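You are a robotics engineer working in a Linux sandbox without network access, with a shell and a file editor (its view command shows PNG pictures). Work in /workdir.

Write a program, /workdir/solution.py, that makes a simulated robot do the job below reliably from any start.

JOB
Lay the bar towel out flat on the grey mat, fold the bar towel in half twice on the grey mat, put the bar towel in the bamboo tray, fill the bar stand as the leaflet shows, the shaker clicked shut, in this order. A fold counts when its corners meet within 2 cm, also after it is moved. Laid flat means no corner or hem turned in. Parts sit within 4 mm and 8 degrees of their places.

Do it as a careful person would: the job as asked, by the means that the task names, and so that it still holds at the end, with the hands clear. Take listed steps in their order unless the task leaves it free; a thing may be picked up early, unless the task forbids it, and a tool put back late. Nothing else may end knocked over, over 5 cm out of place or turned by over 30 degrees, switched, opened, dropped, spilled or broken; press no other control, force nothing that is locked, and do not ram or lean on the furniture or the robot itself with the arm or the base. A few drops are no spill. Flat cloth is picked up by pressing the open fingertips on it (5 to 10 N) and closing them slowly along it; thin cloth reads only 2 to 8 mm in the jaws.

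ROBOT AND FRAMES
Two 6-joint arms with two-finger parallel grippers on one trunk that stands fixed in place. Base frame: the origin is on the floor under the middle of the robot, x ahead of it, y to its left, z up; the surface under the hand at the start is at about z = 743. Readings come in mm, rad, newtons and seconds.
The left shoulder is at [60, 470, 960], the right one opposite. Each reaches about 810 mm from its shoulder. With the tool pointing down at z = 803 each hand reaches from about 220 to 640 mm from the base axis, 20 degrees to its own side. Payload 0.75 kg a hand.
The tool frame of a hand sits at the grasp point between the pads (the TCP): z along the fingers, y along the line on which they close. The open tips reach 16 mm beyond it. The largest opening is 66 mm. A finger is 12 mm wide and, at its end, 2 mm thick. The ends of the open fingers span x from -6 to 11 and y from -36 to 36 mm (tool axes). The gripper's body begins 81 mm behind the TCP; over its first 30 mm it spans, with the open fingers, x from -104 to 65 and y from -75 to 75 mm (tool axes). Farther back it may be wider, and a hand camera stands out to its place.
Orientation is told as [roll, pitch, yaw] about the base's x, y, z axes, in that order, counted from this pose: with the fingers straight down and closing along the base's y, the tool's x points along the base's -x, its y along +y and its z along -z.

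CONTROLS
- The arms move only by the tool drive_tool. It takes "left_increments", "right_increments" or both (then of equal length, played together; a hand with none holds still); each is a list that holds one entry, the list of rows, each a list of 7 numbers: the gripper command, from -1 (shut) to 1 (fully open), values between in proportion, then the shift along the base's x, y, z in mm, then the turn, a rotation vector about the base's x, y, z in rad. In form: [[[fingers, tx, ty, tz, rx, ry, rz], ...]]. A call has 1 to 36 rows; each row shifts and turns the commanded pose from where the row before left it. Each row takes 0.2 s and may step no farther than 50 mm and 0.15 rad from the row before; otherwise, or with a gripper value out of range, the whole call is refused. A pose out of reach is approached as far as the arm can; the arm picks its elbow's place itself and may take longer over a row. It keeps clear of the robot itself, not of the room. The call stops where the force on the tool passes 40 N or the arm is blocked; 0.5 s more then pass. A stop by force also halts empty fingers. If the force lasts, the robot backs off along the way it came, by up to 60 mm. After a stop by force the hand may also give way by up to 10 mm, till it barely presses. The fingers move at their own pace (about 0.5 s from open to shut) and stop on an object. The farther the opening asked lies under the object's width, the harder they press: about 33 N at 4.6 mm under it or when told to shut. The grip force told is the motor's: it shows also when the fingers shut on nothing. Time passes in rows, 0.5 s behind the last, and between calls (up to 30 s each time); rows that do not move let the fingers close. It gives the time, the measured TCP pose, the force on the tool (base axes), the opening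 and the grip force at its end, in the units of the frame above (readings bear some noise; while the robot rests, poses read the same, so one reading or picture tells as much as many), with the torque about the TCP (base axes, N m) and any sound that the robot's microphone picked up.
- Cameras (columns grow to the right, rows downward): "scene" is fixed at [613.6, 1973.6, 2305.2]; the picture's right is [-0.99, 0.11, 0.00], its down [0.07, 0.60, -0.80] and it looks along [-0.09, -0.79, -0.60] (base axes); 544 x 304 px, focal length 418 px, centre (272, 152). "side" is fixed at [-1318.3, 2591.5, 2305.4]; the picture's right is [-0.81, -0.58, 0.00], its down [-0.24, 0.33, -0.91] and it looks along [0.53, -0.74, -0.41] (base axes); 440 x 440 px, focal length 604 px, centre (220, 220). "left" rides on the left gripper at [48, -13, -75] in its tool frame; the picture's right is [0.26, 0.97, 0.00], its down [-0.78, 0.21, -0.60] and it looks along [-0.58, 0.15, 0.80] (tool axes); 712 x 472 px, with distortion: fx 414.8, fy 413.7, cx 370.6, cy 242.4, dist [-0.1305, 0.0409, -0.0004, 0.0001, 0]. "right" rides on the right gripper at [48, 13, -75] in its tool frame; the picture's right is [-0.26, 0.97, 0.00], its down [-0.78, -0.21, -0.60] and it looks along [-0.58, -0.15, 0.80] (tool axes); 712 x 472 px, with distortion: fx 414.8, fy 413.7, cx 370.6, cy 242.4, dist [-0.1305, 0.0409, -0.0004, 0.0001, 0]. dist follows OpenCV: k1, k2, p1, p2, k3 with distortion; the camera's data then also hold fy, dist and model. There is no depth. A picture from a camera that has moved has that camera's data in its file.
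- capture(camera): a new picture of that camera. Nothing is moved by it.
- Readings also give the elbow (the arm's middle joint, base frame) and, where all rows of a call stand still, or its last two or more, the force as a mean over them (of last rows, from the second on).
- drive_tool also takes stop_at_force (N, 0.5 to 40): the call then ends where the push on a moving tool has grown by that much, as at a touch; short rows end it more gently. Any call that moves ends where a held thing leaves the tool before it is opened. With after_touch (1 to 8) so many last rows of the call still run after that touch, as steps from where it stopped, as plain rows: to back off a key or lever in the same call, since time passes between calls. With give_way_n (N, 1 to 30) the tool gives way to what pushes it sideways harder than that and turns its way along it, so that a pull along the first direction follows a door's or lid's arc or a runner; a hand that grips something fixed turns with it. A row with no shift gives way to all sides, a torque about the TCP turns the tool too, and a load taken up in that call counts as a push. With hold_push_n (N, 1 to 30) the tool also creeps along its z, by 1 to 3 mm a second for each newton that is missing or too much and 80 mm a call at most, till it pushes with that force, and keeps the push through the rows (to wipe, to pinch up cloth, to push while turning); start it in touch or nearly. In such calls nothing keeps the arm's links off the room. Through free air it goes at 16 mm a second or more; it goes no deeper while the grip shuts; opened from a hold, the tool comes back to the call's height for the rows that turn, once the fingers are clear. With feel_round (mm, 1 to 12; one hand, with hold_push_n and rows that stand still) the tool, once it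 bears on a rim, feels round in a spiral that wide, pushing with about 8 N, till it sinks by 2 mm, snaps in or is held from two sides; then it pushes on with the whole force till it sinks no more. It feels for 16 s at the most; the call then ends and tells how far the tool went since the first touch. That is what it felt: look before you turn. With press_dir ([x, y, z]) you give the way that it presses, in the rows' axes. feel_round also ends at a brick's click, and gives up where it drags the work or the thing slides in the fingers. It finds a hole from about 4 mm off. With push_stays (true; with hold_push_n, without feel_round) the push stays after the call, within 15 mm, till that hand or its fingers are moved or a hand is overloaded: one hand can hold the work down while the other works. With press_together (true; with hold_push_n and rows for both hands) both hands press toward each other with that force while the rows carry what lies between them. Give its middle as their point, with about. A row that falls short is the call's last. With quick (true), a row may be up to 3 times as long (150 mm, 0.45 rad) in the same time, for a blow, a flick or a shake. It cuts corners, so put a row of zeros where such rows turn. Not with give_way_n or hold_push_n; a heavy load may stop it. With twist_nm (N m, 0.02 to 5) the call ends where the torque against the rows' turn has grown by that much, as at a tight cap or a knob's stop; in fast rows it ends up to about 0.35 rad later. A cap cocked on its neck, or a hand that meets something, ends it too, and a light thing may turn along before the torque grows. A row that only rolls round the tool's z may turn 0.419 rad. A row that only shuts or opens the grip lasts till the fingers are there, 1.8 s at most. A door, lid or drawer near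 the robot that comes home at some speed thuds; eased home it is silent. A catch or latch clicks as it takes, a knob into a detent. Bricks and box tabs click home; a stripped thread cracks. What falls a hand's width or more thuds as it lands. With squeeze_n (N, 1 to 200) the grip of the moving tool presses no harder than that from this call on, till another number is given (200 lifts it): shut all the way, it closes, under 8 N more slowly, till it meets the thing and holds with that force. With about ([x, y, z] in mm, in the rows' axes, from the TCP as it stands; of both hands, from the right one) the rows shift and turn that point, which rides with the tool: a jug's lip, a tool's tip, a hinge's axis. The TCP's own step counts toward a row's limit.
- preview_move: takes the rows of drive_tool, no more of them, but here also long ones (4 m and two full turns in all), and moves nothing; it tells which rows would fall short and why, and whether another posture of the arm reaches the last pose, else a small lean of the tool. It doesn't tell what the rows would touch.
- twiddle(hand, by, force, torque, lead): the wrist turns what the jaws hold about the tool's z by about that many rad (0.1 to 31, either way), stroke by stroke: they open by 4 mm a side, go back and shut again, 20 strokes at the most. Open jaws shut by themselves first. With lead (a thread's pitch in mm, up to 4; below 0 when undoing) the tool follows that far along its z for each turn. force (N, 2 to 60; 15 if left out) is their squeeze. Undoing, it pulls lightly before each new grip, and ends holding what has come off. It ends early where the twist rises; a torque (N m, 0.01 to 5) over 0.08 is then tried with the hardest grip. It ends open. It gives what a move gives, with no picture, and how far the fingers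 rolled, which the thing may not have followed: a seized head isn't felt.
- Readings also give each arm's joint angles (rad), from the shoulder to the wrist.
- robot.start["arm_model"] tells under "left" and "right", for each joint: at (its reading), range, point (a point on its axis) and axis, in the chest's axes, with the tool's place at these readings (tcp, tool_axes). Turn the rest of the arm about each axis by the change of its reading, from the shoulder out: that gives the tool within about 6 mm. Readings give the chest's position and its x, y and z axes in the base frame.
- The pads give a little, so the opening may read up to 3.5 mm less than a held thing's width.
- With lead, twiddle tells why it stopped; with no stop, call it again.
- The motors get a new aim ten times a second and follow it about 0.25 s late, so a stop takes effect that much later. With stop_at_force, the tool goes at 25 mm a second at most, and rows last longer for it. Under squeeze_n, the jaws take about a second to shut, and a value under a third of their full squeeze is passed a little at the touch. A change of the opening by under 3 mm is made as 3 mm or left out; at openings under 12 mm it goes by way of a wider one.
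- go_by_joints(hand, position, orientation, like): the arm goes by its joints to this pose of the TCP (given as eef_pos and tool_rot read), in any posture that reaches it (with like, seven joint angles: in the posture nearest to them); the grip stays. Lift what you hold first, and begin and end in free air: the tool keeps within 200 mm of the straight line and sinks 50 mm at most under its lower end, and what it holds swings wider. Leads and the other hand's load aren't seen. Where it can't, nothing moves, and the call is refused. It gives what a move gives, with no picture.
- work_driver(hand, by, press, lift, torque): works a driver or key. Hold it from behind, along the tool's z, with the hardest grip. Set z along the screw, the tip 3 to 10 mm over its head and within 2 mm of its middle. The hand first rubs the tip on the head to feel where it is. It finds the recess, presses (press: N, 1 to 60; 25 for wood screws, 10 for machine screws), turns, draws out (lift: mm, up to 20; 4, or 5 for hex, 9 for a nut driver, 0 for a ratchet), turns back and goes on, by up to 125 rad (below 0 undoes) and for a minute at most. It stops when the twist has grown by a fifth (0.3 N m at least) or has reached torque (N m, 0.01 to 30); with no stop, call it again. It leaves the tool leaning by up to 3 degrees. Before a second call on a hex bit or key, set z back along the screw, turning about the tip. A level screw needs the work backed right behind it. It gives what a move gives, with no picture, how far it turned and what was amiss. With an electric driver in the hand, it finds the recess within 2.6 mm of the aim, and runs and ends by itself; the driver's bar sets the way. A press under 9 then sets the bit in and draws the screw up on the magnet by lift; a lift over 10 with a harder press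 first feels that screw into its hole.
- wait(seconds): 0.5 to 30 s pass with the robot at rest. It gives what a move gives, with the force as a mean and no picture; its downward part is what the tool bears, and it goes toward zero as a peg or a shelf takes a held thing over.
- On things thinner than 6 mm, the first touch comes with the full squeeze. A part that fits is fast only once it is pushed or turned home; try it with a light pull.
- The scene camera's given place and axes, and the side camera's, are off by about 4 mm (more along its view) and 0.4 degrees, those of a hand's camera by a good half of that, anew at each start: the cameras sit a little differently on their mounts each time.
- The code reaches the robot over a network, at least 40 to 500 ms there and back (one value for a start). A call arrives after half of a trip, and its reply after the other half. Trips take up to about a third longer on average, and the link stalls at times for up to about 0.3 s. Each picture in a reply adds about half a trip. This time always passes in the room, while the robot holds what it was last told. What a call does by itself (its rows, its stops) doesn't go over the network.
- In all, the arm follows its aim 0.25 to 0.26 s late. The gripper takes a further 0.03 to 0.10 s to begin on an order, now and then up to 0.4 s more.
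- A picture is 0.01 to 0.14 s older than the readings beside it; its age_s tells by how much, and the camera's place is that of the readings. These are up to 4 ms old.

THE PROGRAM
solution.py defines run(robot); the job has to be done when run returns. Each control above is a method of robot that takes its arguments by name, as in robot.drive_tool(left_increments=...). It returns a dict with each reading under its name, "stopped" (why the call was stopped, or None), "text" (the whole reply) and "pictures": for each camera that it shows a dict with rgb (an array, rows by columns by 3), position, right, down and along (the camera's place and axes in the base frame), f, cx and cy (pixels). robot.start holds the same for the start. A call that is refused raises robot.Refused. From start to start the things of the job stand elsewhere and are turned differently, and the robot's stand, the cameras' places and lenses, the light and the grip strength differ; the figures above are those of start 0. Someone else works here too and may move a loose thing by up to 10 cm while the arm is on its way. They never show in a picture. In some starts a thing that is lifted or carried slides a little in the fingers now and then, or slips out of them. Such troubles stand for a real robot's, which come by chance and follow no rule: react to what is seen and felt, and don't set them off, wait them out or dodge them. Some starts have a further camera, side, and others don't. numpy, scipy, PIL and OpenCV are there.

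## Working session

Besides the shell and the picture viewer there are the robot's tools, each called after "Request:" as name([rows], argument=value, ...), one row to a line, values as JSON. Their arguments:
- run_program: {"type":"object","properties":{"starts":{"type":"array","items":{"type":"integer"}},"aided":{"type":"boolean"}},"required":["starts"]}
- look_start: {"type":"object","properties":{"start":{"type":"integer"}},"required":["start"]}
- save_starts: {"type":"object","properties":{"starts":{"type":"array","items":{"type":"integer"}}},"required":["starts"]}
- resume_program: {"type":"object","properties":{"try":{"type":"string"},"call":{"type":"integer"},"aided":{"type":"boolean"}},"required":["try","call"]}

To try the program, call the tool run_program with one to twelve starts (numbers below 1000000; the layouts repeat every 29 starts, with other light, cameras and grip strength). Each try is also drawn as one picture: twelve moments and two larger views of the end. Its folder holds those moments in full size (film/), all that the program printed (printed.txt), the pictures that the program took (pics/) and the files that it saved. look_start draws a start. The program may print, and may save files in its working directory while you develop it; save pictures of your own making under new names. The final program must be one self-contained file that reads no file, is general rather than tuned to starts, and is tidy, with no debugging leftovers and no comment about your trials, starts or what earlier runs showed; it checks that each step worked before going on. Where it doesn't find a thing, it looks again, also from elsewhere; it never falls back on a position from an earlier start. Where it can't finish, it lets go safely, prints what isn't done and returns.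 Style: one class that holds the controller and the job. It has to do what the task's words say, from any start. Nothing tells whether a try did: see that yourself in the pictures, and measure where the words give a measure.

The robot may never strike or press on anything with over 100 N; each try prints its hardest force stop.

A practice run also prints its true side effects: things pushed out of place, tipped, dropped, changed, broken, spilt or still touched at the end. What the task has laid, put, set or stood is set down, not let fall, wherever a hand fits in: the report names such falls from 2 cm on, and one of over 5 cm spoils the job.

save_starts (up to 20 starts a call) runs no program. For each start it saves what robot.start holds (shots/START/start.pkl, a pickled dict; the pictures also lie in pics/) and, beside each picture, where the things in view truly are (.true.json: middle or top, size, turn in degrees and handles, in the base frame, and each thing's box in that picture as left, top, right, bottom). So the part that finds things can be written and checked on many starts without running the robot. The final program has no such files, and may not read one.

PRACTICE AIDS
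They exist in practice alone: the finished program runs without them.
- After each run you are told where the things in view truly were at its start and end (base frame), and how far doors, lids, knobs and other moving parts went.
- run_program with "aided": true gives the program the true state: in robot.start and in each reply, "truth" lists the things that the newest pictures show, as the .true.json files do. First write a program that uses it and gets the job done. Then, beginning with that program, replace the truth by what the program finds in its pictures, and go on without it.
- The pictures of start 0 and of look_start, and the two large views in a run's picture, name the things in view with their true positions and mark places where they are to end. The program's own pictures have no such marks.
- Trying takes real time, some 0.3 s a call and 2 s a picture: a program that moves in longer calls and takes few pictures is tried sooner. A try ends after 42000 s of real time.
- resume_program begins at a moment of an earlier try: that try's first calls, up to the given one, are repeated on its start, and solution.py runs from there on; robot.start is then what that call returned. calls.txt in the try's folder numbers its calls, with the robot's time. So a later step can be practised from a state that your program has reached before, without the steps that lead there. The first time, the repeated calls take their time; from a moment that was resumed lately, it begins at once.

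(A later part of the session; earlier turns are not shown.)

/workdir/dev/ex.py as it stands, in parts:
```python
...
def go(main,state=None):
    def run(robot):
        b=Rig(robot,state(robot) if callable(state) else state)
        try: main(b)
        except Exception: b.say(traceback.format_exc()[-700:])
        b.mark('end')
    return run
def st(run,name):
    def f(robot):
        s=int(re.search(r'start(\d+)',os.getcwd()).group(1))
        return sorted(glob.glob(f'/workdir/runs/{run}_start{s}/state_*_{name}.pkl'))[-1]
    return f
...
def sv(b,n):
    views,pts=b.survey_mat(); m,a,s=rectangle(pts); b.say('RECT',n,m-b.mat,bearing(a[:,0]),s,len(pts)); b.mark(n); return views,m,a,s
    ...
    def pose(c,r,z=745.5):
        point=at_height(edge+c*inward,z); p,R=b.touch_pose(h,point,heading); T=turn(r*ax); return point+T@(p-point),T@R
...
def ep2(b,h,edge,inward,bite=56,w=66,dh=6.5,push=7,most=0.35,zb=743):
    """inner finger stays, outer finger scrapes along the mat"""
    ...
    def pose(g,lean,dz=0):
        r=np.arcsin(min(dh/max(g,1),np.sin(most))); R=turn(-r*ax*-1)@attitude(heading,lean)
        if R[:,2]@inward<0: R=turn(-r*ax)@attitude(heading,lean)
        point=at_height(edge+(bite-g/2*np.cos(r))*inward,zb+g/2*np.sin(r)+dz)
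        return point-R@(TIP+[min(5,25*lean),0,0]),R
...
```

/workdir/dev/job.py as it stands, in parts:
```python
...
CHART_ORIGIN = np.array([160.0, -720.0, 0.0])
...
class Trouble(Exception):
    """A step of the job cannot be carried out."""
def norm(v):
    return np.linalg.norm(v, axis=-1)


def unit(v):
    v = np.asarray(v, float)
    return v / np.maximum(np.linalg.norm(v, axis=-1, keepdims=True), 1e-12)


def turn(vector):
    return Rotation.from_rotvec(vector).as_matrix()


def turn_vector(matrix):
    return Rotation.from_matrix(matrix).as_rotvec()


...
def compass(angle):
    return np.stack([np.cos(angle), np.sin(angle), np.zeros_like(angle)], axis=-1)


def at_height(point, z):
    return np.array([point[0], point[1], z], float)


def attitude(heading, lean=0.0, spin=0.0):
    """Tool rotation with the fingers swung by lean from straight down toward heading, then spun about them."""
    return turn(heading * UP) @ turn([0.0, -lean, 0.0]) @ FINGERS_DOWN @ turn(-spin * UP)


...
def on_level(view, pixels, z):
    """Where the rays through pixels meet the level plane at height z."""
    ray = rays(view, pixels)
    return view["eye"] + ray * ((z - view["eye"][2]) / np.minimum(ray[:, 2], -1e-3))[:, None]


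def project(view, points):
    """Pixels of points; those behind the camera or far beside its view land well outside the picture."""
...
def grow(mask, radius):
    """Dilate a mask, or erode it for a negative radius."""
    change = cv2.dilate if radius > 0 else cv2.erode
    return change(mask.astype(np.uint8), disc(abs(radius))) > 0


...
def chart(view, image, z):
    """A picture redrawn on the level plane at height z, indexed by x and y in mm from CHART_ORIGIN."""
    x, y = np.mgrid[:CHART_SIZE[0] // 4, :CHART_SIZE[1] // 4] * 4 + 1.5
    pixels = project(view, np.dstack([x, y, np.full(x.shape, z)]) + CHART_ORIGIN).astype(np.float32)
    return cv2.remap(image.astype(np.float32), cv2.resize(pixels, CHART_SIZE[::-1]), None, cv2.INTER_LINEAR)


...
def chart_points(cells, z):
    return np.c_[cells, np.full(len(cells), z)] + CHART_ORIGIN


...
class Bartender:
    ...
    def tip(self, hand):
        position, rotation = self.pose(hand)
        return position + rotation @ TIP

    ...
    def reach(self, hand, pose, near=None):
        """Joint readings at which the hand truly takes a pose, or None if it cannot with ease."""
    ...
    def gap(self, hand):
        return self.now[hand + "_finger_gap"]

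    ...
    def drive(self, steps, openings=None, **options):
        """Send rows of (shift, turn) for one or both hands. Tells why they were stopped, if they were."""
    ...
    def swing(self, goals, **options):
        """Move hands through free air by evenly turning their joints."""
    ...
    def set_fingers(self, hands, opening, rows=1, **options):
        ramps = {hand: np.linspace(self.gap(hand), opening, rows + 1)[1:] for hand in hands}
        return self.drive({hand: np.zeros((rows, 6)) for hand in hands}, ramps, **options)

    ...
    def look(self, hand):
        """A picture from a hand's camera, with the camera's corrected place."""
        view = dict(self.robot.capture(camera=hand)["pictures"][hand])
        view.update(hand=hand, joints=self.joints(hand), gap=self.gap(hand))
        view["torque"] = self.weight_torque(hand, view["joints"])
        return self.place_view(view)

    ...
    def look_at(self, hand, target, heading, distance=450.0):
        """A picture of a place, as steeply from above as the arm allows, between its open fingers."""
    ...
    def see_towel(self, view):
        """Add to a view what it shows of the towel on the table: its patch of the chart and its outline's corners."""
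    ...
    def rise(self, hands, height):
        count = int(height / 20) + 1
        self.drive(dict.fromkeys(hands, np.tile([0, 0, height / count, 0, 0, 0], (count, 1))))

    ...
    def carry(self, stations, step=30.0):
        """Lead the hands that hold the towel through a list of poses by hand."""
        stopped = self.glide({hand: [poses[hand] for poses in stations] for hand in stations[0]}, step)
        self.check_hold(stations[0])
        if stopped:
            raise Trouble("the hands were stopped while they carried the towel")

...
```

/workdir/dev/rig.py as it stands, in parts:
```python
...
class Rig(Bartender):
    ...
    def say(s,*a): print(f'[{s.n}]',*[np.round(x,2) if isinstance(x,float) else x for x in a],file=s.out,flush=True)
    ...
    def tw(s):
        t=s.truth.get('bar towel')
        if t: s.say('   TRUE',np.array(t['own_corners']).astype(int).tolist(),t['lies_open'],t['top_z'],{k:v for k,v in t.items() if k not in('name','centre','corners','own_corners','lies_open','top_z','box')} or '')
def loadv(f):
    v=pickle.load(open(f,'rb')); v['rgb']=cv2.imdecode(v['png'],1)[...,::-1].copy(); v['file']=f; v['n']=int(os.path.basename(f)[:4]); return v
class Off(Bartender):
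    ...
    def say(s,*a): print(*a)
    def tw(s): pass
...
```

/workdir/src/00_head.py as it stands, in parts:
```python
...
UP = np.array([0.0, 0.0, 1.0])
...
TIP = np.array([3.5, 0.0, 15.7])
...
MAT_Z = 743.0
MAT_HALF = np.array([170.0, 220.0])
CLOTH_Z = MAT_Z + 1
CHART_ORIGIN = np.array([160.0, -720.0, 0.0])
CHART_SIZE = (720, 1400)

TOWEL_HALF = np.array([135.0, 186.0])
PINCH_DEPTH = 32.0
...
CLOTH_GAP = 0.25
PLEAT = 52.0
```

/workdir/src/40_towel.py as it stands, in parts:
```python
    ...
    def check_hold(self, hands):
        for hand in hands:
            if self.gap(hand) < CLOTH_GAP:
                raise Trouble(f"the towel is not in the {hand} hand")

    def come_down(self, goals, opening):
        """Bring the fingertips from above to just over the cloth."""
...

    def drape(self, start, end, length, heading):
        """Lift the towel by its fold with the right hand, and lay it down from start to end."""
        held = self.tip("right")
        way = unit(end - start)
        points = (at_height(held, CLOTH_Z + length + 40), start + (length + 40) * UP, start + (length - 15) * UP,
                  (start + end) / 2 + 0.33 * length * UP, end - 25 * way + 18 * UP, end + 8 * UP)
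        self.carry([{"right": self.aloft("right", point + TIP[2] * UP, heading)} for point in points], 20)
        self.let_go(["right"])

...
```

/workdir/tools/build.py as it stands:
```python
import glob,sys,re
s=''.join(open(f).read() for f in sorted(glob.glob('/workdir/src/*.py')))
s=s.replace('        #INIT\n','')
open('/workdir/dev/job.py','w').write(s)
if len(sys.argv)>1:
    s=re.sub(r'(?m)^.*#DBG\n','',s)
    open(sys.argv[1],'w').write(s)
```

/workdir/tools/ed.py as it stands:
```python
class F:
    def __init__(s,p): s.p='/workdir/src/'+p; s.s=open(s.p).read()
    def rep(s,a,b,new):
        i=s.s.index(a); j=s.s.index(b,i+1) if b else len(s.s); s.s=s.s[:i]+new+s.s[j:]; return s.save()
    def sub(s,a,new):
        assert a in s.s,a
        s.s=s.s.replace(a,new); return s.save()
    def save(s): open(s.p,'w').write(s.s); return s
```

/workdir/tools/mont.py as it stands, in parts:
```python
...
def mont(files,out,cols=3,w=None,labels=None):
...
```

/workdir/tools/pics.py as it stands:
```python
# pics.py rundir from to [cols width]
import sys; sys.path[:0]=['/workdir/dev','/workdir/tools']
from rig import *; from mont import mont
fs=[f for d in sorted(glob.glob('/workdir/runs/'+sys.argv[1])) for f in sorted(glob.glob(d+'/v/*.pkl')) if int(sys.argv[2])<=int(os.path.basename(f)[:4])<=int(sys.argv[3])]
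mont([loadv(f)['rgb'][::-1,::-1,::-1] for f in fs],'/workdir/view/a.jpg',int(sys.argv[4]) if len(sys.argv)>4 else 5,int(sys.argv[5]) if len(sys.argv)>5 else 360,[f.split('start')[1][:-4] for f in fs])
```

View /workdir/view/a.jpg

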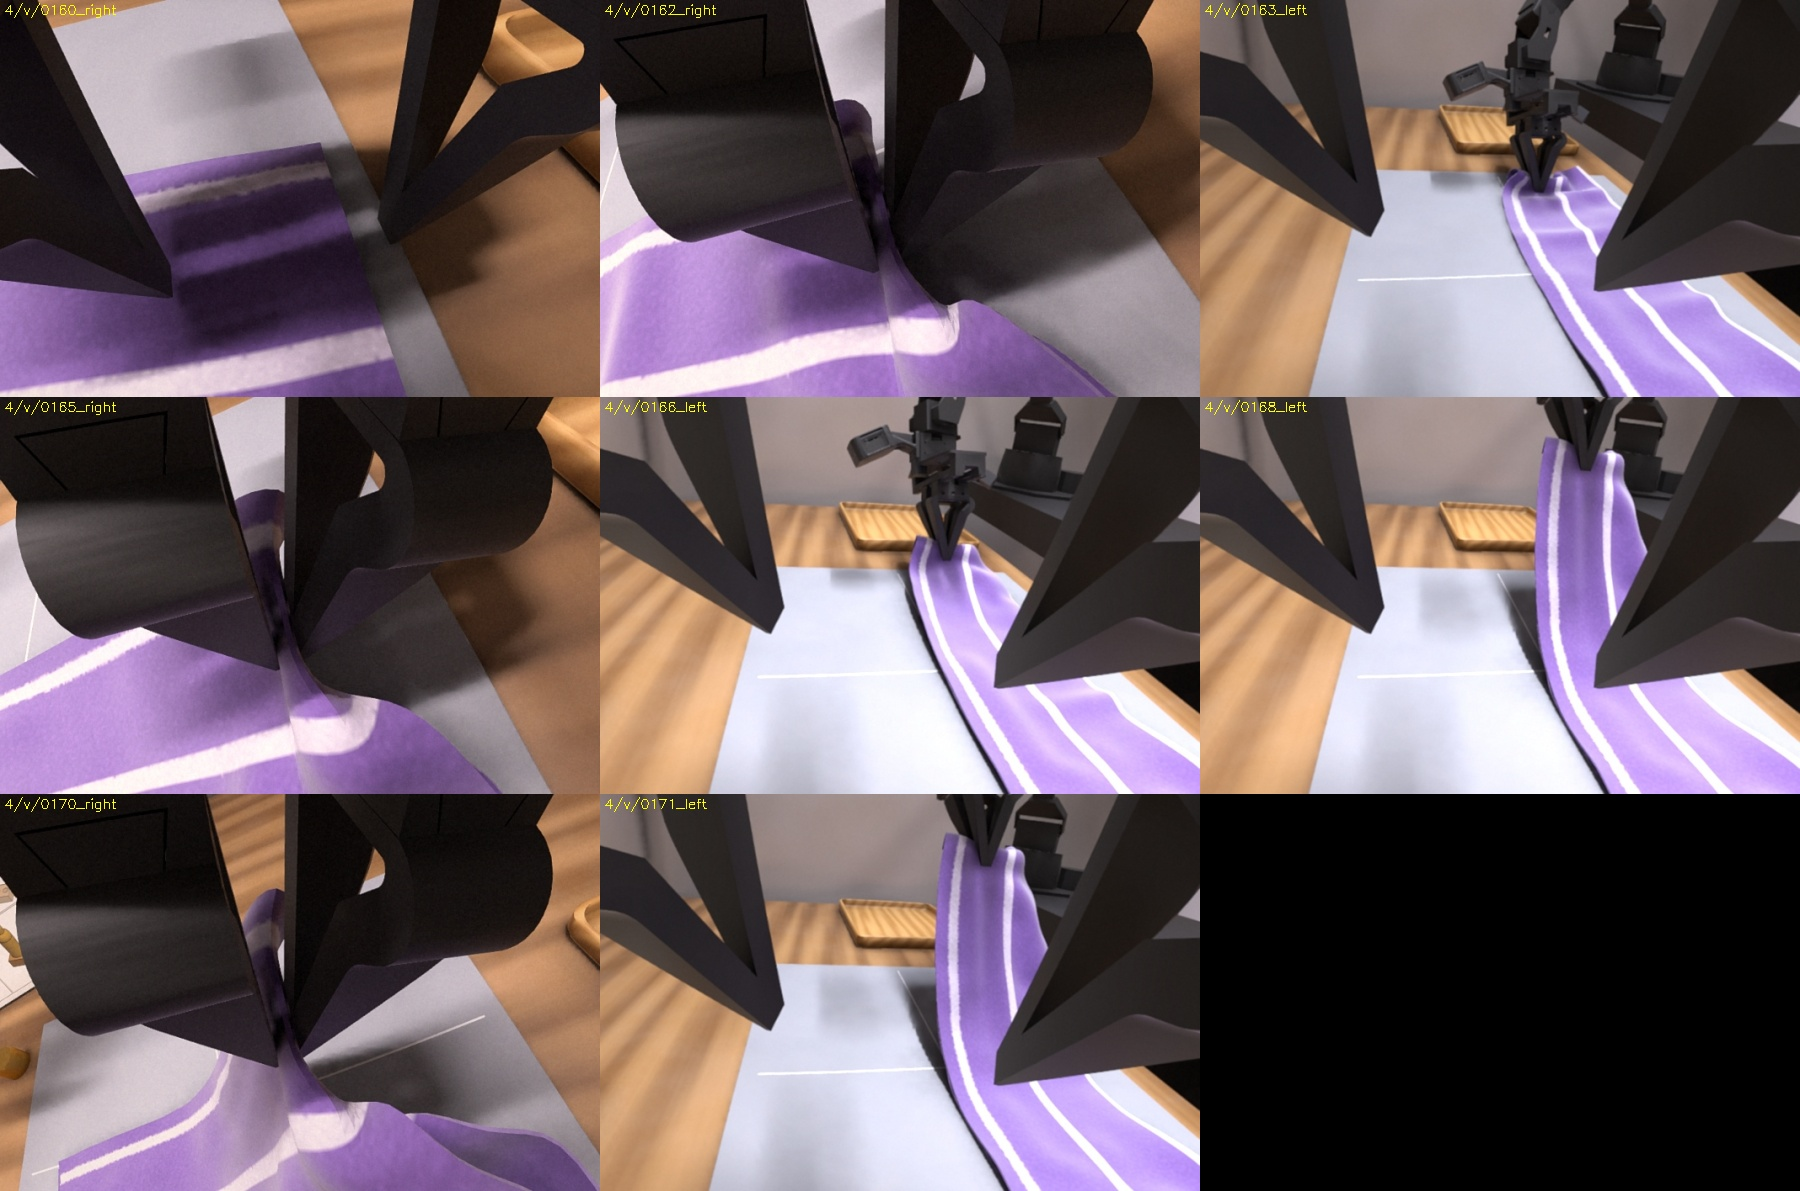

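```bash
cd /workdir; cat >> dev/ex.py <<'E'
def rolled(b,h,tip,rho,yaw=0.0):
    for r in np.arange(rho,0.9,0.05):
        for lean in (0,0.1,0.2,0.3):
            R=turn(yaw*UP)@turn([r,0,0])@attitude(0,lean); p=tip-R@TIP
            if b.reach(h,(p+[0,4,10],R)) is not None and b.reach(h,(p,R)) is not None: return p,R
def flip2(b,m,a,bite,off,rho=-0.6):
    x=m[0]+off; y0=b.tip('right')[1]; D=m[1]+187-(b.mat[1]+5)
    def at(y,z,r): return {'right':rolled(b,'right',np.array([x,y,744+z]),r)}
    b.carry([at(y0,35,0.35),at(y0-D+10,45,0.35)],20)
    v=b.see_towel(b.look_at('left',b.mat+[-50,0,0],-1.57,380)); b.tw()
    cs=[max(v['corners'],key=lambda c:c['point']@[s,1,0])['point'] for s in (1,-1)]; b.say('left end',cs)
    x=cs[0][0]-(67-off); e=(cs[0][1]+cs[1][1])/2-bite; y1=b.tip('right')[1]
    b.swing({'left':(np.array([480,300,900]),attitude(-2.0,0.4))})
    b.carry([at(y1+f*(e-y1),z,0.35+f*(rho-0.35)) for f,z in ((0.12,90),(0.35,120),(0.6,110),(0.85,65),(0.97,30),(1,16))],20)
    b.say('flipped',b.tip('right')-[x,e,744],b.pose('right')[1][:,2]*100); b.look('right'); b.look('left'); b.tw()
E
cat > solution.py <<'E'
import sys; sys.path.insert(0,'/workdir/dev')
from ex import *
def main(b):
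    views,m,a,s=sv(b,'f1')
    b.swing({'left':(np.array([500,150,880]),attitude(-2.0,0.5))})
    bite,off=38,8
    R=m-a[:,1]*187+a[:,0]*off
    ep2(b,'right',R,a[:,1],bite,bite+10); b.look('right'); b.tw()
    flip2(b,m,a,bite,off)
    b.drive({'right':np.array([[0,0,3,0,0,0]]*2+[[0,10,0,0,0,0]]*6)},{'right':[8,16]+[16]*6}); b.look('right');b.look('left'); b.rise(['right'],50)
    sv(b,'f2')
run=go(main,st('021','f1'))
E
```

```text
(no output)
```

Request:
resume_program(try="021_start4", call=151, aided=true)

```text
start 4: the program ran to its end; ended at 305 s after 25 calls; force stops 0; side effects: none; picture: runs/027_start4/film.png
truly, at the start (base frame, mm): bar towel middle [574.0, -377.0, 762.0], its own corners [[602.0, -438.0, 741.0], [679.0, -386.0, 752.0], [619.0, -339.0, 783.0], [503.0, -465.0, 741.0]], 20% lying open; grey mat top [406.0, 20.0, 743.0], turned -90.0 degrees; towel tray top [351.0, -410.0, 746.0], turned -87.0 degrees; bamboo bar stand middle [532.0, 439.0, 755.0], turned -79.0 degrees; gold shaker tin middle [321.0, 516.0, 790.0], turned 97.0 degrees; gold jigger middle [304.0, 293.0, 777.0], turned -1.0 degrees; small bitters bottle middle [261.0, 349.0, 785.0], turned -117.0 degrees; wooden muddler middle [323.0, 364.0, 802.0], turned -93.0 degrees; gold strainer dome middle [423.0, 384.0, 764.0], turned 87.0 degrees; gold shaker cap middle [534.0, 273.0, 751.0], turned 31.0 degrees; bamboo tray middle [351.0, -410.0, 751.0], turned -87.0 degrees
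truly, at the end (base frame, mm): bar towel middle [351.0, -57.0, 748.0], its own corners [[416.0, 30.0, 744.0], [419.0, 25.0, 748.0], [406.0, 44.0, 748.0], [397.0, 32.0, 759.0]], 26% lying open; grey mat top [406.0, 20.0, 743.0], turned -90.0 degrees; towel tray top [351.0, -410.0, 746.0], turned -87.0 degrees; bamboo bar stand middle [532.0, 439.0, 755.0], turned -79.0 degrees; gold shaker tin middle [321.0, 516.0, 790.0], turned 97.0 degrees; gold jigger middle [304.0, 293.0, 777.0], turned -1.0 degrees; small bitters bottle middle [261.0, 349.0, 785.0], turned -117.0 degrees; wooden muddler middle [323.0, 364.0, 802.0], turned -93.0 degrees; gold strainer dome middle [423.0, 384.0, 764.0], turned 87.0 degrees; gold shaker cap middle [534.0, 273.0, 751.0], turned 31.0 degrees; bamboo tray middle [351.0, -410.0, 751.0], turned -87.0 degrees
```

```bash
cd /workdir && tail -n +4 runs/027_start4/out.txt | cut -c1-200; python3 tools/pics.py '027_start4' 161 200 4 450
```

```text
[159] touch 0.0 [ 0.7 14.4  3.1] 13.66
[161] edge 5.0 [ 2.4 41.1  2.7] 37.19
[162]    TRUE [[401, 192, 744], [406, 187, 748], [409, -167, 760], [394, -163, 744]] 0.48 766.0 
[165]    TRUE [[416, 31, 744], [420, 25, 749], [402, -322, 795], [388, -317, 778]] 0.47 803.0 
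[165] left end [array([414.9,  23.6, 744. ]), array([287. ,  25.8, 744. ])]
[167] flipped [-0.3  2.8 22.1] [ 29.3 -31.7 -90.2]
[169]    TRUE [[416, 30, 744], [419, 25, 749], [395, -7, 797], [389, -11, 781]] 0.25 797.0 
[176]    TRUE [[416, 30, 744], [419, 25, 748], [406, 44, 748], [397, 32, 759]] 0.26 768.0 
[176] RECT f2 [-56.5 -75.3   1. ] 0.0 [139.6 176. ] 24544
[176] MARK f2 t 304.5
[176] MARK end t 304.5
```

View /workdir/view/a.jpg

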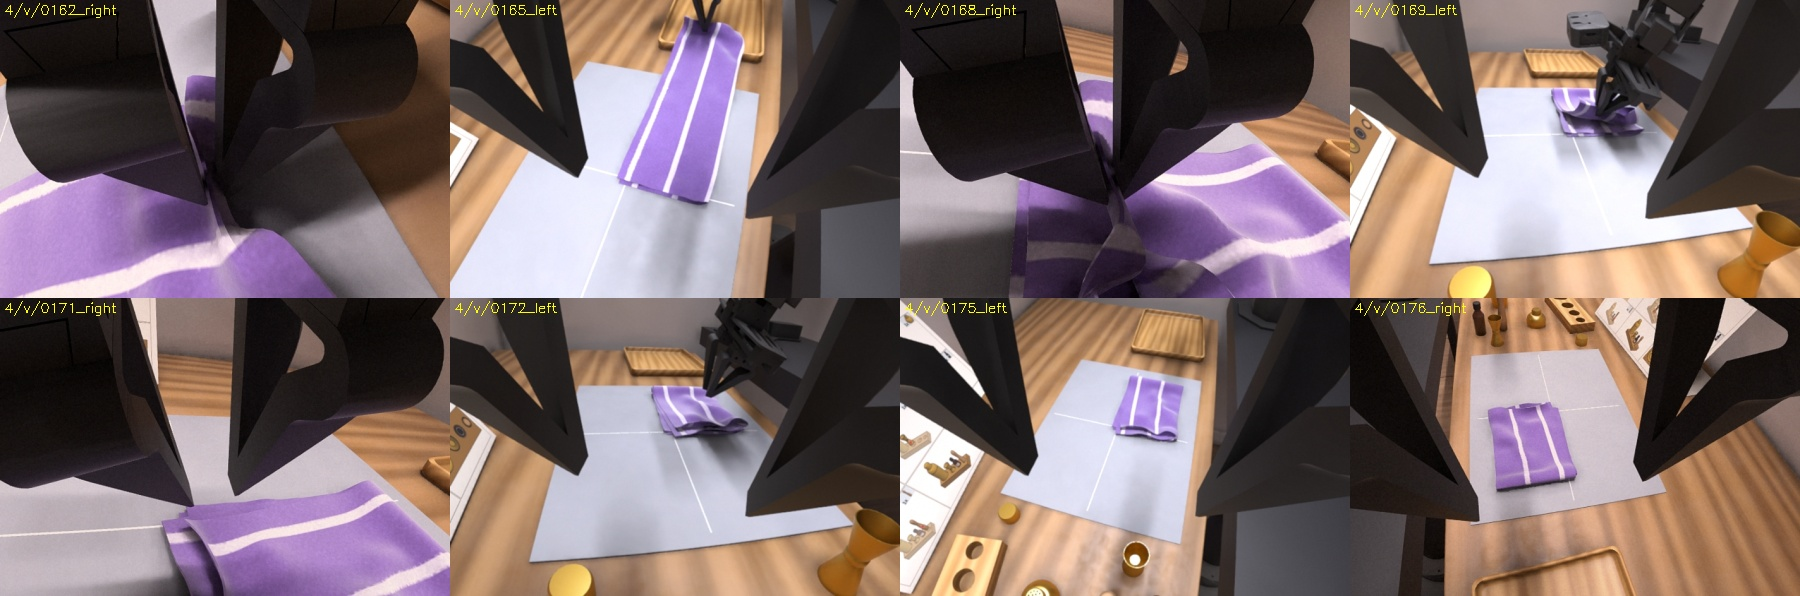

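```bash
cd /workdir; python3 - <<'E'
import sys; sys.path.insert(0,'tools')
from ed import F
F('40_towel.py').rep('    def drape(',None,'''    def rolled(self, tip, roll, yaw=0.0):
        """The right hand, closing along y, with its fingers swung to the left by roll, or more if it takes more."""
        for more in np.arange(0.0, 1.5, 0.05):
            for lean in (0.0, 0.1, 0.2):
                rotation = turn(yaw * UP) @ turn([roll + more, 0, 0]) @ attitude(0.0, lean)
                position = tip - rotation @ TIP
                if all(self.reach("right", (position + [0, 4, z], rotation)) is not None for z in (-8, 10)):
                    return position, rotation
        raise Trouble("the towel is out of reach")

    def take_edge(self, edge, yaw, thickness):
        """Take all layers at the towel's right edge: one finger holds them down, the other scrapes them up to it."""
        inward = compass(yaw + np.pi / 2)

        def pose(opening):
            roll = min(thickness / opening, EDGE_ROLL)
            return self.rolled(at_height(edge + (BITE - opening / 2) * inward, edge[2] + opening / 2 * roll), roll, yaw)

        ramp = np.r_[[BITE + 12] * 6, np.arange(BITE + 5, 8, -7), 0, 0]
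        poses = [pose(max(opening, 10)) for opening in ramp]
        rows = np.array([np.r_[b[0] - a[0], turn_vector(b[1] @ a[1].T)] for a, b in zip(poses, poses[1:])])
        self.come_down({"right": poses[0]}, ramp[0])
        if self.drive({"right": rows}, {"right": ramp[1:]}, hold_push_n=7, press_dir=[0, 0, -1]):
            self.set_fingers(["right"], 0, 3)
        self.say('edge', self.gap('right'), self.tip('right') - edge)  #DBG
        self.rise(["right"], 30)
        self.check_hold(["right"])
''')
F('00_head.py').sub('PLEAT = 52.0\n','PLEAT = 52.0\nBITE = 38.0\nEDGE_ROLL = 0.35\n')
E
python3 tools/build.py
cat > solution.py <<'E'
import sys; sys.path.insert(0,'/workdir/dev')
from ex import *
def ends(v,side):
    cs=[max(v['corners'],key=lambda c:c['point']@[s,side,0])['point'] for s in (1,-1)]
    return on_level(v,project(v,cs),749)
def main(b):
    views,m,a,s=sv(b,'f1'); b.say('off',b.mat-b.truth['grey mat']['top'])
    far,near=ends(views['right'],-1); b.say('right end',far,near)
    b.take_edge(at_height(far-56*unit(far-near),743),0.0,6.5)
    x,y0,_=b.tip('right'); D=m[1]+187-(b.mat[1]-10)
    def at(y,z,r): return {'right':b.rolled(np.array([x,y,744+z]),r)}
    b.carry([at(y0,35,0.35),at(y0-D+10,45,0.35)],20)
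    v=b.see_towel(b.look_at('left',b.mat+[-50,-20,0],-1.57,380)); b.tw()
    far,near=ends(v,1); b.say('left end',far,near)
    x,e,_=far-56*unit(far-near)-[0,BITE+5,0]; y1=b.tip('right')[1]
    b.swing({'left':(np.array([480,300,900]),attitude(-2.0,0.4))})
    b.carry([at(y1+f*(e-y1),z,0.35-f*0.9) for f,z in ((0.12,90),(0.35,120),(0.6,110),(0.85,65),(0.97,30),(1,14))],20)
    b.say('flipped',b.tip('right')-[x,e,744],b.pose('right')[1][:,2]*100)
    b.drive({'right':np.array([[0,0,3,0,0,0]]*2+[[0,10,0,0,0,0]]*6)},{'right':[8,16]+[16]*6}); b.rise(['right'],50)
    views,m,a,s=sv(b,'f2')
    T=np.array(b.truth['towel tray']['top'])
    for hd in (-0.5,0.6): b.look_at('right',T,hd)
    far,near=ends(views['right'],-1); b.say('spine',far,near)
    b.swing({'left':(np.array([480,100,900]),attitude(-1.9,0.5))})
    b.take_edge(at_height((far+near)/2,743),0.0,15); b.look('left'); b.tw()
    x,y0,_=b.tip('right'); x=T[0]; e=T[1]-92+30
    b.carry([at(y0-20,42,0.35),at(T[1]+90,42,0.3),at(e+20,25,0.2),at(e,8,0.2)],15); b.look('left'); b.tw()
    b.drive({'right':np.array([[0,-4,1,0,0,0]]*5)},{'right':[10,18,26,34,42]}); b.rise(['right'],60)
    for hd in (-0.5,0.6): b.look_at('right',T,hd)
    b.tw()
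run=go(main,st('021','f1'))
E
```

```text
(no output)
```

Request:
resume_program(try="021_start4", call=151, aided=true)

```text
start 4: the program ran to its end; ended at 336 s after 37 calls; force stops 0; side effects: none; picture: runs/028_start4/film.png
truly, at the start (base frame, mm): bar towel middle [574.0, -377.0, 762.0], its own corners [[602.0, -438.0, 741.0], [679.0, -386.0, 752.0], [619.0, -339.0, 783.0], [503.0, -465.0, 741.0]], 20% lying open; grey mat top [406.0, 20.0, 743.0], turned -90.0 degrees; towel tray top [351.0, -410.0, 746.0], turned -87.0 degrees; bamboo bar stand middle [532.0, 439.0, 755.0], turned -79.0 degrees; gold shaker tin middle [321.0, 516.0, 790.0], turned 97.0 degrees; gold jigger middle [304.0, 293.0, 777.0], turned -1.0 degrees; small bitters bottle middle [261.0, 349.0, 785.0], turned -117.0 degrees; wooden muddler middle [323.0, 364.0, 802.0], turned -93.0 degrees; gold strainer dome middle [423.0, 384.0, 764.0], turned 87.0 degrees; gold shaker cap middle [534.0, 273.0, 751.0], turned 31.0 degrees; bamboo tray middle [351.0, -410.0, 751.0], turned -87.0 degrees
truly, at the end (base frame, mm): bar towel middle [369.0, -386.0, 750.0], its own corners [[424.0, -291.0, 747.0], [427.0, -293.0, 750.0], [431.0, -288.0, 752.0], [431.0, -304.0, 752.0]], 26% lying open; grey mat top [406.0, 20.0, 743.0], turned -90.0 degrees; towel tray top [351.0, -410.0, 746.0], turned -87.0 degrees; bamboo bar stand middle [532.0, 439.0, 755.0], turned -79.0 degrees; gold shaker tin middle [321.0, 516.0, 790.0], turned 97.0 degrees; gold jigger middle [304.0, 293.0, 777.0], turned -1.0 degrees; small bitters bottle middle [261.0, 349.0, 785.0], turned -117.0 degrees; wooden muddler middle [323.0, 364.0, 802.0], turned -93.0 degrees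; gold strainer dome middle [423.0, 384.0, 764.0], turned 87.0 degrees; gold shaker cap middle [534.0, 273.0, 751.0], turned 31.0 degrees; leaflet middle [745.0, 244.0, 873.0], turned -83.0 degrees; bamboo tray middle [351.0, -410.0, 751.0], turned -87.0 degrees
```

```bash
cd /workdir && tail -n +4 runs/028_start4/out.txt | cut -c1-200; python3 tools/pics.py '028_start4' 161 220 4 450
```

```text
[154] off [-3.5 -7.2  0. ]
[154] right end [ 408.9 -195.9  749. ] [ 279.5 -181.8  749. ]
[158] edge 4.7 [-4.7 34.9  4. ]
[162]    TRUE [[416, 22, 744], [420, 16, 749], [407, -344, 808], [394, -340, 797]] 0.48 820.0 
[162] left end [414.6  16.7 749. ] [287.5  15.9 749. ]
[164] flipped [ 0.8  4.5 25.6] [ 20.6 -32.  -92.5]
[169]    TRUE [[416, 21, 744], [421, 16, 746], [425, 25, 748], [417, 19, 750]] 0.27 766.0 
[169] RECT f2 [-50.2 -89.1   1. ] -0.02 [139.5 183.1] 25553
[169] MARK f2 t 300.4
[173] spine [ 418.8 -174.5  749. ] [ 278.9 -164.8  749. ]
[178] edge 8.1 [-2.1 26.6  3.6]
[180]    TRUE [[416, 21, 744], [420, 16, 746], [425, 25, 748], [418, 16, 750]] 0.26 773.0 
[182]    TRUE [[424, -292, 747], [427, -293, 750], [431, -289, 752], [431, -305, 752]] 0.25 785.0 
[188]    TRUE [[424, -291, 747], [427, -293, 750], [431, -288, 752], [431, -304, 752]] 0.26 766.0 
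[188] MARK end t 335.7
```

View /workdir/view/a.jpg

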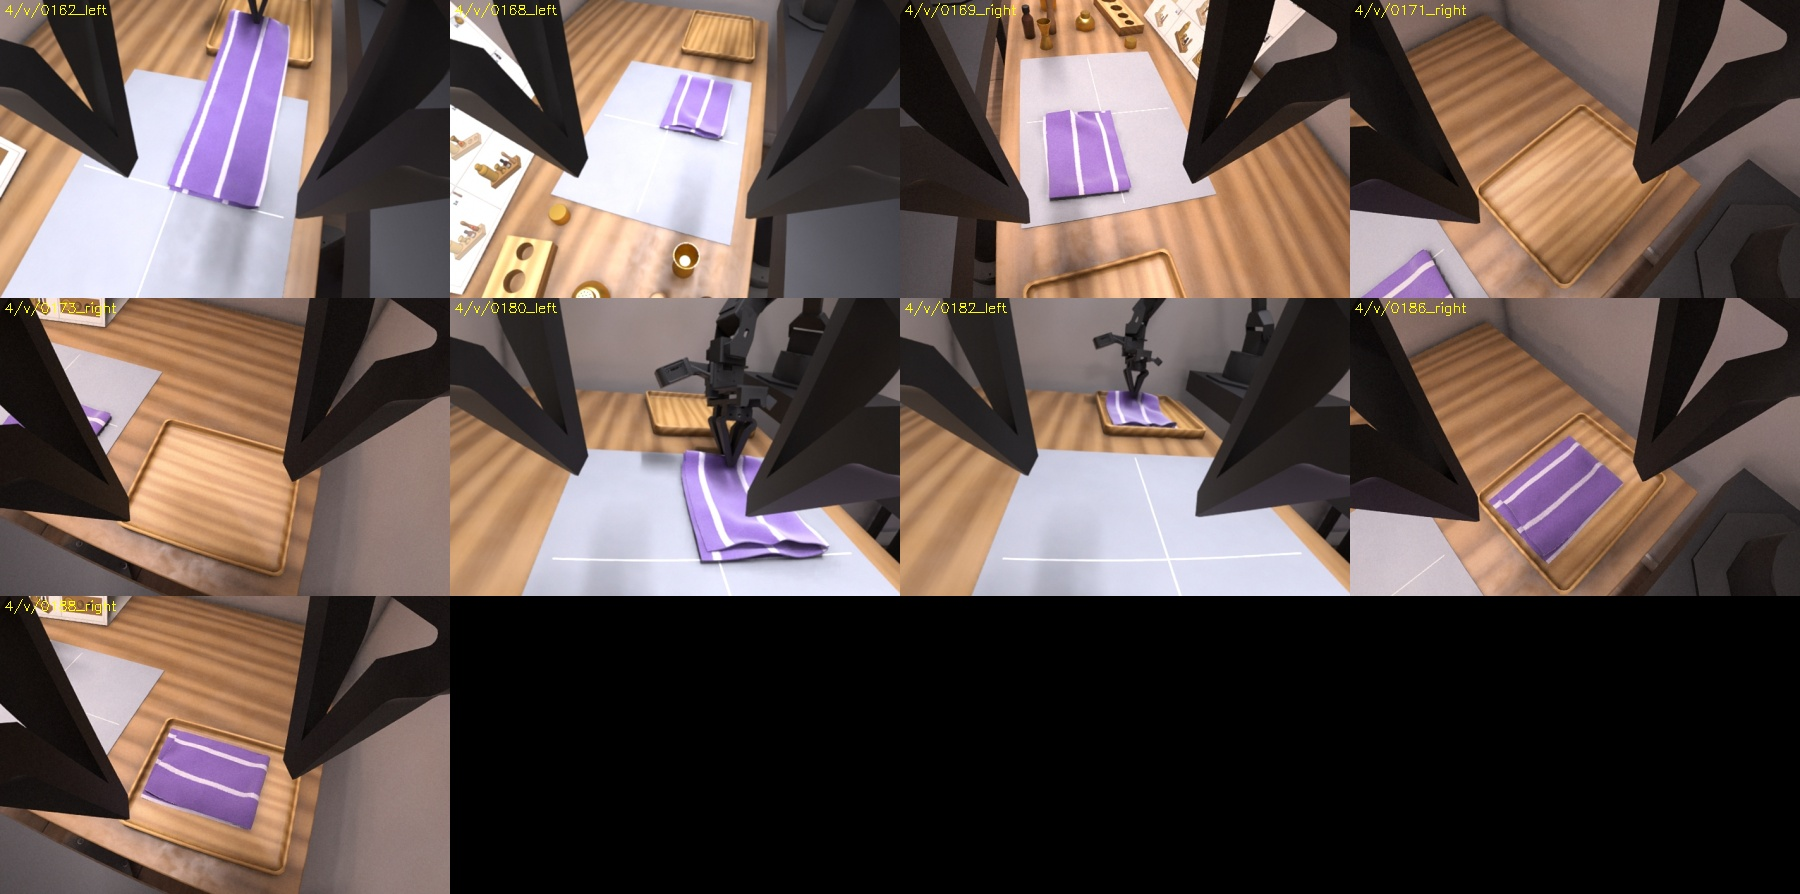

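```bash
cd /workdir; cat > /tmp/t.py <<'E'
import sys; sys.path[:0]=['/workdir/dev','/workdir/tools']
from rig import *; from mont import mont
ims=[];L=[]
for d in ['028_start4']+['021_start%d'%s for s in (0,2,7,9,15)]:
    b=Off('runs/'+d); T=np.array(b.truth['towel tray']['top'])
    vs=[loadv(f) for f in sorted(glob.glob(f'runs/{d}/v/*'))]
    vs=[v for v in vs if v['gap']>60]
    v=min(vs,key=lambda v:norm(project(v,T)-[370,200])+norm(v['eye']-T)/3)
    c=(T-CHART_ORIGIN).astype(int)
    im=cv2.copyMakeBorder(chart(v,v['rgb'],762).astype(np.uint8),200,200,200,200,0)[c[0]:c[0]+400,c[1]:c[1]+400,::-1]
    ims.append(im[::-1,::-1].copy()); L.append(v['file'][5:])
mont(ims,'view/a.jpg',3,400,L)
E
python3 /tmp/t.py
```

```text
(no output)
```

View /workdir/view/a.jpg

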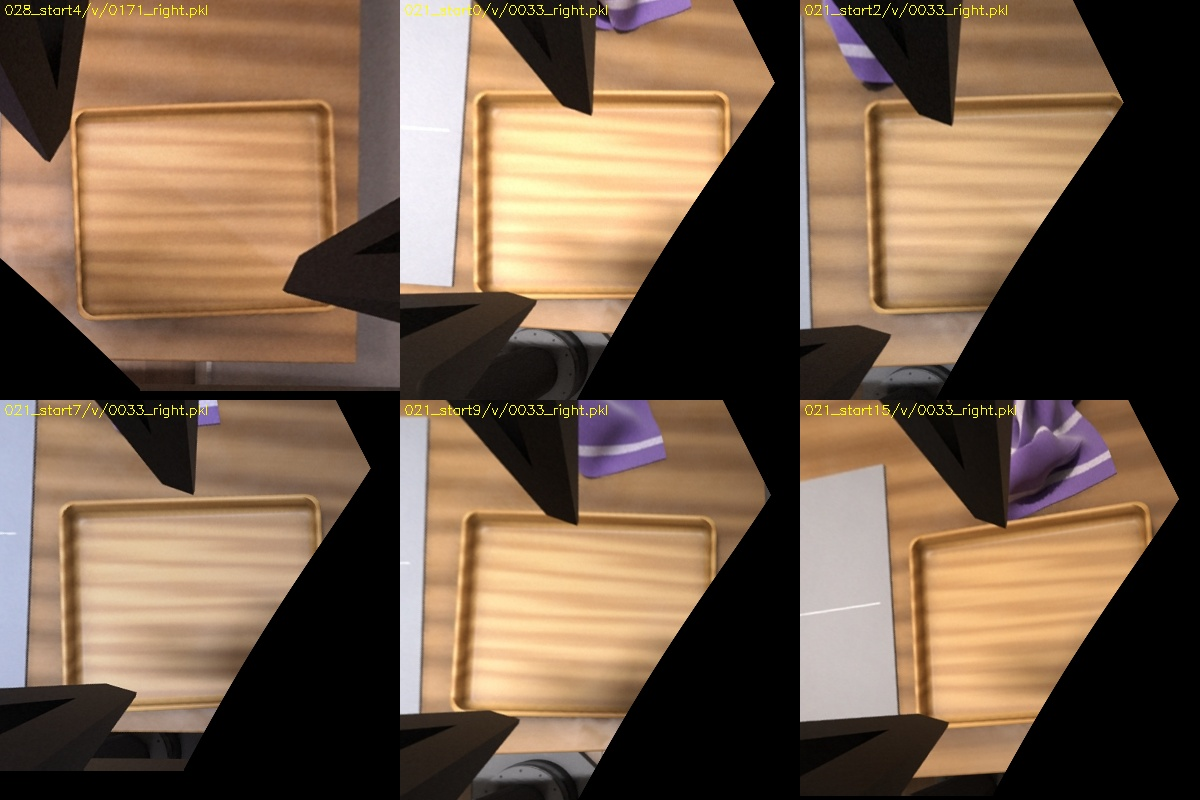

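```bash
cd /workdir && python3 - <<'E'
import sys; sys.path.insert(0,'tools')
from ed import F
f=F('30_cloth_vision.py'); f.s+='''
    def see_tray(self, view):
        """The best match for the tray's bright rim in a view: its strength, middle and yaw."""
        light = np.log(chart(view, view["rgb"][..., 1], TRAY_RIM_Z) + 15)
        seen = grow(chart(view, ~self.finger_shadow[view["hand"]], TRAY_RIM_Z) > 0.99, -8)
        ridge = cv2.GaussianBlur(light, (0, 0), 1.5) - cv2.GaussianBlur(light, (0, 0), 4)
        ridge = (np.clip(ridge / 0.05, -1, 1) * seen)[::2, ::2].astype(np.float32)
        matches = []
        for yaw in np.radians(np.arange(-90, 90, 1.5)):
            rim = (np.array([[1, 1, 0], [1, -1, 0], [-1, -1, 0], [-1, 1, 0]]) * [*TRAY_HALF + 3, 0]) @ turn(-yaw * UP)
            kernel = cv2.polylines(np.zeros((171, 171), np.float32), [(rim[:, 1::-1] / 2 + 85.5).astype(int)], True, 1)
            match = cv2.filter2D(ridge, -1, kernel / kernel.sum(), borderType=cv2.BORDER_CONSTANT)
            cell = np.unravel_index(match.argmax(), match.shape)
            matches.append((match.max(), chart_points(2 * np.array([cell]), TRAY_Z)[0], yaw))
        return max(matches, key=lambda match: match[0])

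    def find_tray(self):
        """A view of the tray, its middle, and the heading across its long sides."""
        for x, y, heading in ((-60, -400, -0.5), (-60, -400, 0.6), (60, -420, 0.0), (-40, -520, -0.3), (0, -280, 0.6)):
            view = self.look_at("right", self.mat + [x, y, 0], heading, 480)
            strength, middle, yaw = self.see_tray(view)
            self.say('tray', strength, middle, yaw)  #DBG
            if strength > 0.55:
                return view, middle, yaw
        raise Trouble("the bamboo tray is not to be seen")
'''; f.save()
F('00_head.py').sub('CLOTH_Z = MAT_Z + 1\n','CLOTH_Z = MAT_Z + 1\nTRAY_Z = 746.0\nTRAY_RIM_Z = 762.0\nTRAY_HALF = np.array([101.5, 126.5])\n')
E
python3 tools/build.py; cat > /tmp/t.py <<'E'
import sys; sys.path[:0]=['/workdir/dev','/workdir/tools']
from rig import *
for d,ns in [('028_start4',(154,169,171,173,186,188))]+[('021_start%d'%s,(33,35)) for s in (0,7,15)]:
    b=Off('runs/'+d); T=np.array(b.truth['towel tray']['top'])+b.mat-b.truth['grey mat']['top']
    for n in ns:
        v=loadv(glob.glob(f'runs/{d}/v/{n:04d}*')[0]); t=time.time(); s,m,y=b.see_tray(v); print(d,n,round(s,2),m-T,np.degrees(y).round(1),b.truth['towel tray'].get('yaw'),round(time.time()-t,1))
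E
python3 /tmp/t.py; python3 - <<'E'
import json,glob
for s in range(20):
    T={}
    for f in glob.glob(f'/workdir/shots/{s}/pics/*.true.json'):
        for t in json.load(open(f))['things']: T[t['name']]=t
    m=T['grey mat']['top']; o=[]
    for n,t in T.items():
        k=n.split()[-1]
        if k in('tin','jigger','bottle','muddler','dome','cap','stand','leaflet'): c=t['centre']; o.append(f"{k[:3]} {c[0]:.0f},{c[1]:.0f}"+(f" y{t['yaw']:.0f}" if k in('stand',) else ''))
    print(s,m[:2],' '.join(sorted(o)))
E
```

```text
028_start4 154 0.56 [ -7.5 875.2   0. ] 88.5 -87.0 2.3
028_start4 169 0.47 [ -9.5 723.2   0. ] -90.0 -87.0 2.0
028_start4 171 0.72 [-5.5  1.2  0. ] 1.5 -87.0 1.9
028_start4 173 0.65 [-5.5  1.2  0. ] 1.5 -87.0 2.1
028_start4 186 0.7 [-5.5  3.2  0. ] 1.5 -87.0 2.1
028_start4 188 0.69 [-5.5  1.2  0. ] 1.5 -87.0 2.1
021_start0 33 0.44 [ 30.3 273.2   0. ] -3.0 -86.0 2.2
021_start0 35 0.43 [136.3 277.2   0. ] -4.5 -86.0 1.9
021_start7 33 0.63 [ 91.3 275.4   0. ] 87.0 -87.0 1.6
021_start7 35 0.44 [127.3 299.4   0. ] -1.5 -87.0 1.6
021_start15 33 0.42 [ 69.7 525.4   0. ] -90.0 -91.0 1.7
021_start15 35 0.36 [111.7 399.4   0. ] 4.5 -91.0 1.8
0 [456.0, -30.0] bot 382,429 cap 418,361 dom 447,260 jig 357,265 mud 327,443 sta 597,416 y65 tin 389,514
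1 [456.0, -30.0] bot 371,284 cap 298,353 dom 380,490 jig 271,284 mud 351,413 sta 540,317 y-4 tin 551,453
2 [456.0, 20.0] bot 424,367 cap 343,389 dom 332,303 jig 283,460 mud 399,477 sta 585,359 y-103 tin 473,456
3 [456.0, -30.0] bot 355,279 cap 544,309 dom 438,319 jig 291,447 mud 297,386 sta 557,428 y-5 tin 366,462
4 [406.0, 20.0] bot 261,349 cap 534,273 dom 423,384 jig 304,293 mud 323,364 sta 532,439 y-79 tin 321,516
5 [456.0, -30.0] bot 395,447 cap 308,390 dom 499,337 jig 337,256 mud 410,381 sta 605,335 y99 tin 467,451
6 [406.0, 20.0] bot 446,416 cap 480,283 dom 389,539 jig 258,311 mud 310,413 sta 582,407 y-80 tin 344,326
7 [406.0, -30.0] bot 520,221 cap 275,307 dom 362,344 jig 305,235 mud 285,357 sta 560,375 y-62 tin 309,459
8 [456.0, -30.0] bot 445,404 cap 478,338 dom 325,478 jig 288,280 mud 355,376 sta 592,238 y-8 tin 385,305
9 [456.0, -30.0] bot 298,330 cap 484,257 dom 427,388 jig 407,300 mud 306,410 sta 623,327 y-71 tin 477,483
10 [456.0, -30.0] bot 360,346 cap 333,210 dom 440,265 jig 294,503 mud 344,284 sta 593,341 y-101 tin 478,426
11 [456.0, -30.0] bot 401,407 cap 416,228 dom 419,497 jig 312,456 mud 285,332 sta 594,351 y-60 tin 416,327
12 [406.0, 20.0] bot 359,334 cap 304,512 dom 389,466 jig 275,578 mud 289,446 sta 589,363 y-87 tin 474,308
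13 [456.0, 20.0] bot 332,388 cap 319,321 dom 404,315 jig 259,232 mud 344,451 sta 582,377 y119 tin 398,517
14 [456.0, -30.0] bot 337,249 cap 294,359 dom 453,393 jig 411,286 mud 358,394 sta 602,329 y58 tin 352,472
15 [406.0, -80.0] bot 276,428 dom 340,218 jig 336,318 mud 407,236 sta 551,321 y-87 tin 409,382
16 [456.0, -30.0] bot 410,276 cap 438,417 dom 305,320 jig 288,229 mud 383,361 sta 570,348 y-85 tin 422,498
17 [406.0, -30.0] bot 359,367 cap 394,255 dom 379,497 jig 262,321 mud 225,385 sta 532,350 y-72 tin 287,490
18 [456.0, -30.0] bot 387,232 cap 290,464 dom 477,312 jig 378,308 mud 298,314 sta 605,379 y-107 tin 408,406
19 [456.0, -30.0] bot 531,510 cap 333,317 dom 424,258 jig 331,254 mud 314,373 sta 569,314 y117 tin 406,412
```

```bash
cd /workdir && python3 - <<'E'
import sys; sys.path.insert(0,'tools')
from ed import F
F('30_cloth_vision.py').rep('    def see_tray(','    def find_tray','''    def see_tray(self, view):
        """The best match in a view for the tray's rim, a thin bright line on wood: its strength, middle and yaw."""
        light = cv2.GaussianBlur(np.log(chart(view, view["rgb"][..., 1], TRAY_RIM_Z) + 15), (0, 0), 1.2)
        wood = (view["rgb"][..., 0] > 1.2 * view["rgb"][..., 2]) & ~self.finger_shadow[view["hand"]]
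        layers = np.dstack([light, chart(view, wood, TRAY_RIM_Z)])[::2, ::2]
        half = np.round((TRAY_HALF + 3) / 2).astype(int)
        matches = []
        for degrees in np.arange(-90, 90, 1.5):
            warp = cv2.getRotationMatrix2D((175, 125), -degrees, 1) + [[0, 0, 25], [0, 0, 75]]
            light, wood = np.moveaxis(cv2.warpAffine(layers, warp, (400, 400)), 2, 0)
            sides = []
            for axis in (0, 1):
                ridge = light - np.maximum(np.roll(light, 3, axis), np.roll(light, -3, axis))
                line = ndimage.uniform_filter1d(np.clip(ridge / 0.1, 0, 1) * wood, 2 * half[1 - axis] - 12, 1 - axis)
                sides += [np.roll(line, way * half[axis], axis) for way in (1, -1)]
            match = np.sort(sides, axis=0)[:3].mean(0)
            row, column = np.unravel_index(match.argmax(), match.shape)
            cell = 2 * cv2.invertAffineTransform(warp) @ [column, row, 1]
            matches.append((match.max(), chart_points(cell[None, ::-1], TRAY_Z)[0], np.radians(degrees)))
        return max(matches, key=lambda match: match[0])

''')
E
python3 tools/build.py; python3 /tmp/t.py
```

```text
028_start4 154 0.12 [-56.4 232.1   0. ] -88.5 -87.0 2.2
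028_start4 169 0.12 [-55.3 231.3   0. ] -87.0 -87.0 2.1
028_start4 171 0.69 [-7.2  1.5  0. ] 3.0 -87.0 2.1
028_start4 173 0.57 [-6.3  1.4  0. ] 1.5 -87.0 2.1
028_start4 186 0.69 [-7.2  1.5  0. ] 3.0 -87.0 2.1
028_start4 188 0.6 [-6.3  1.4  0. ] 1.5 -87.0 2.0
021_start0 33 0.24 [ 5.  -6.5  0. ] -1.5 -86.0 2.2
021_start0 35 0.16 [7.3 5.5 0. ] -1.5 -86.0 2.4
021_start7 33 0.39 [-3.3  5.2  0. ] 1.5 -87.0 2.5
021_start7 35 0.15 [35.3 31.4  0. ] -90.0 -87.0 2.3
021_start15 33 0.22 [-52.7 -52.4   0. ] 3.0 -91.0 2.1
021_start15 35 0.18 [ -0.6 -48.1   0. ] 1.5 -91.0 2.0
```

```bash
cd /workdir && cat > tools/moved.py <<'E'
import sys,glob,pickle,numpy as np
for d in sorted(glob.glob('/workdir/runs/'+sys.argv[1])):
    last={}
    for f in sorted(glob.glob(d+'/v/*')):
        for n,t in pickle.load(open(f,'rb'))['truth'].items():
            if n=='bar towel' or 'centre' not in t: continue
            c=np.array(t['centre'])
            if n in last and np.linalg.norm(c-last[n])>3: print(f[14:],n,last[n],c,t.get('yaw'))
            last[n]=c
E
python3 tools/moved.py '0[12]*'
```

```text
(no output)
```

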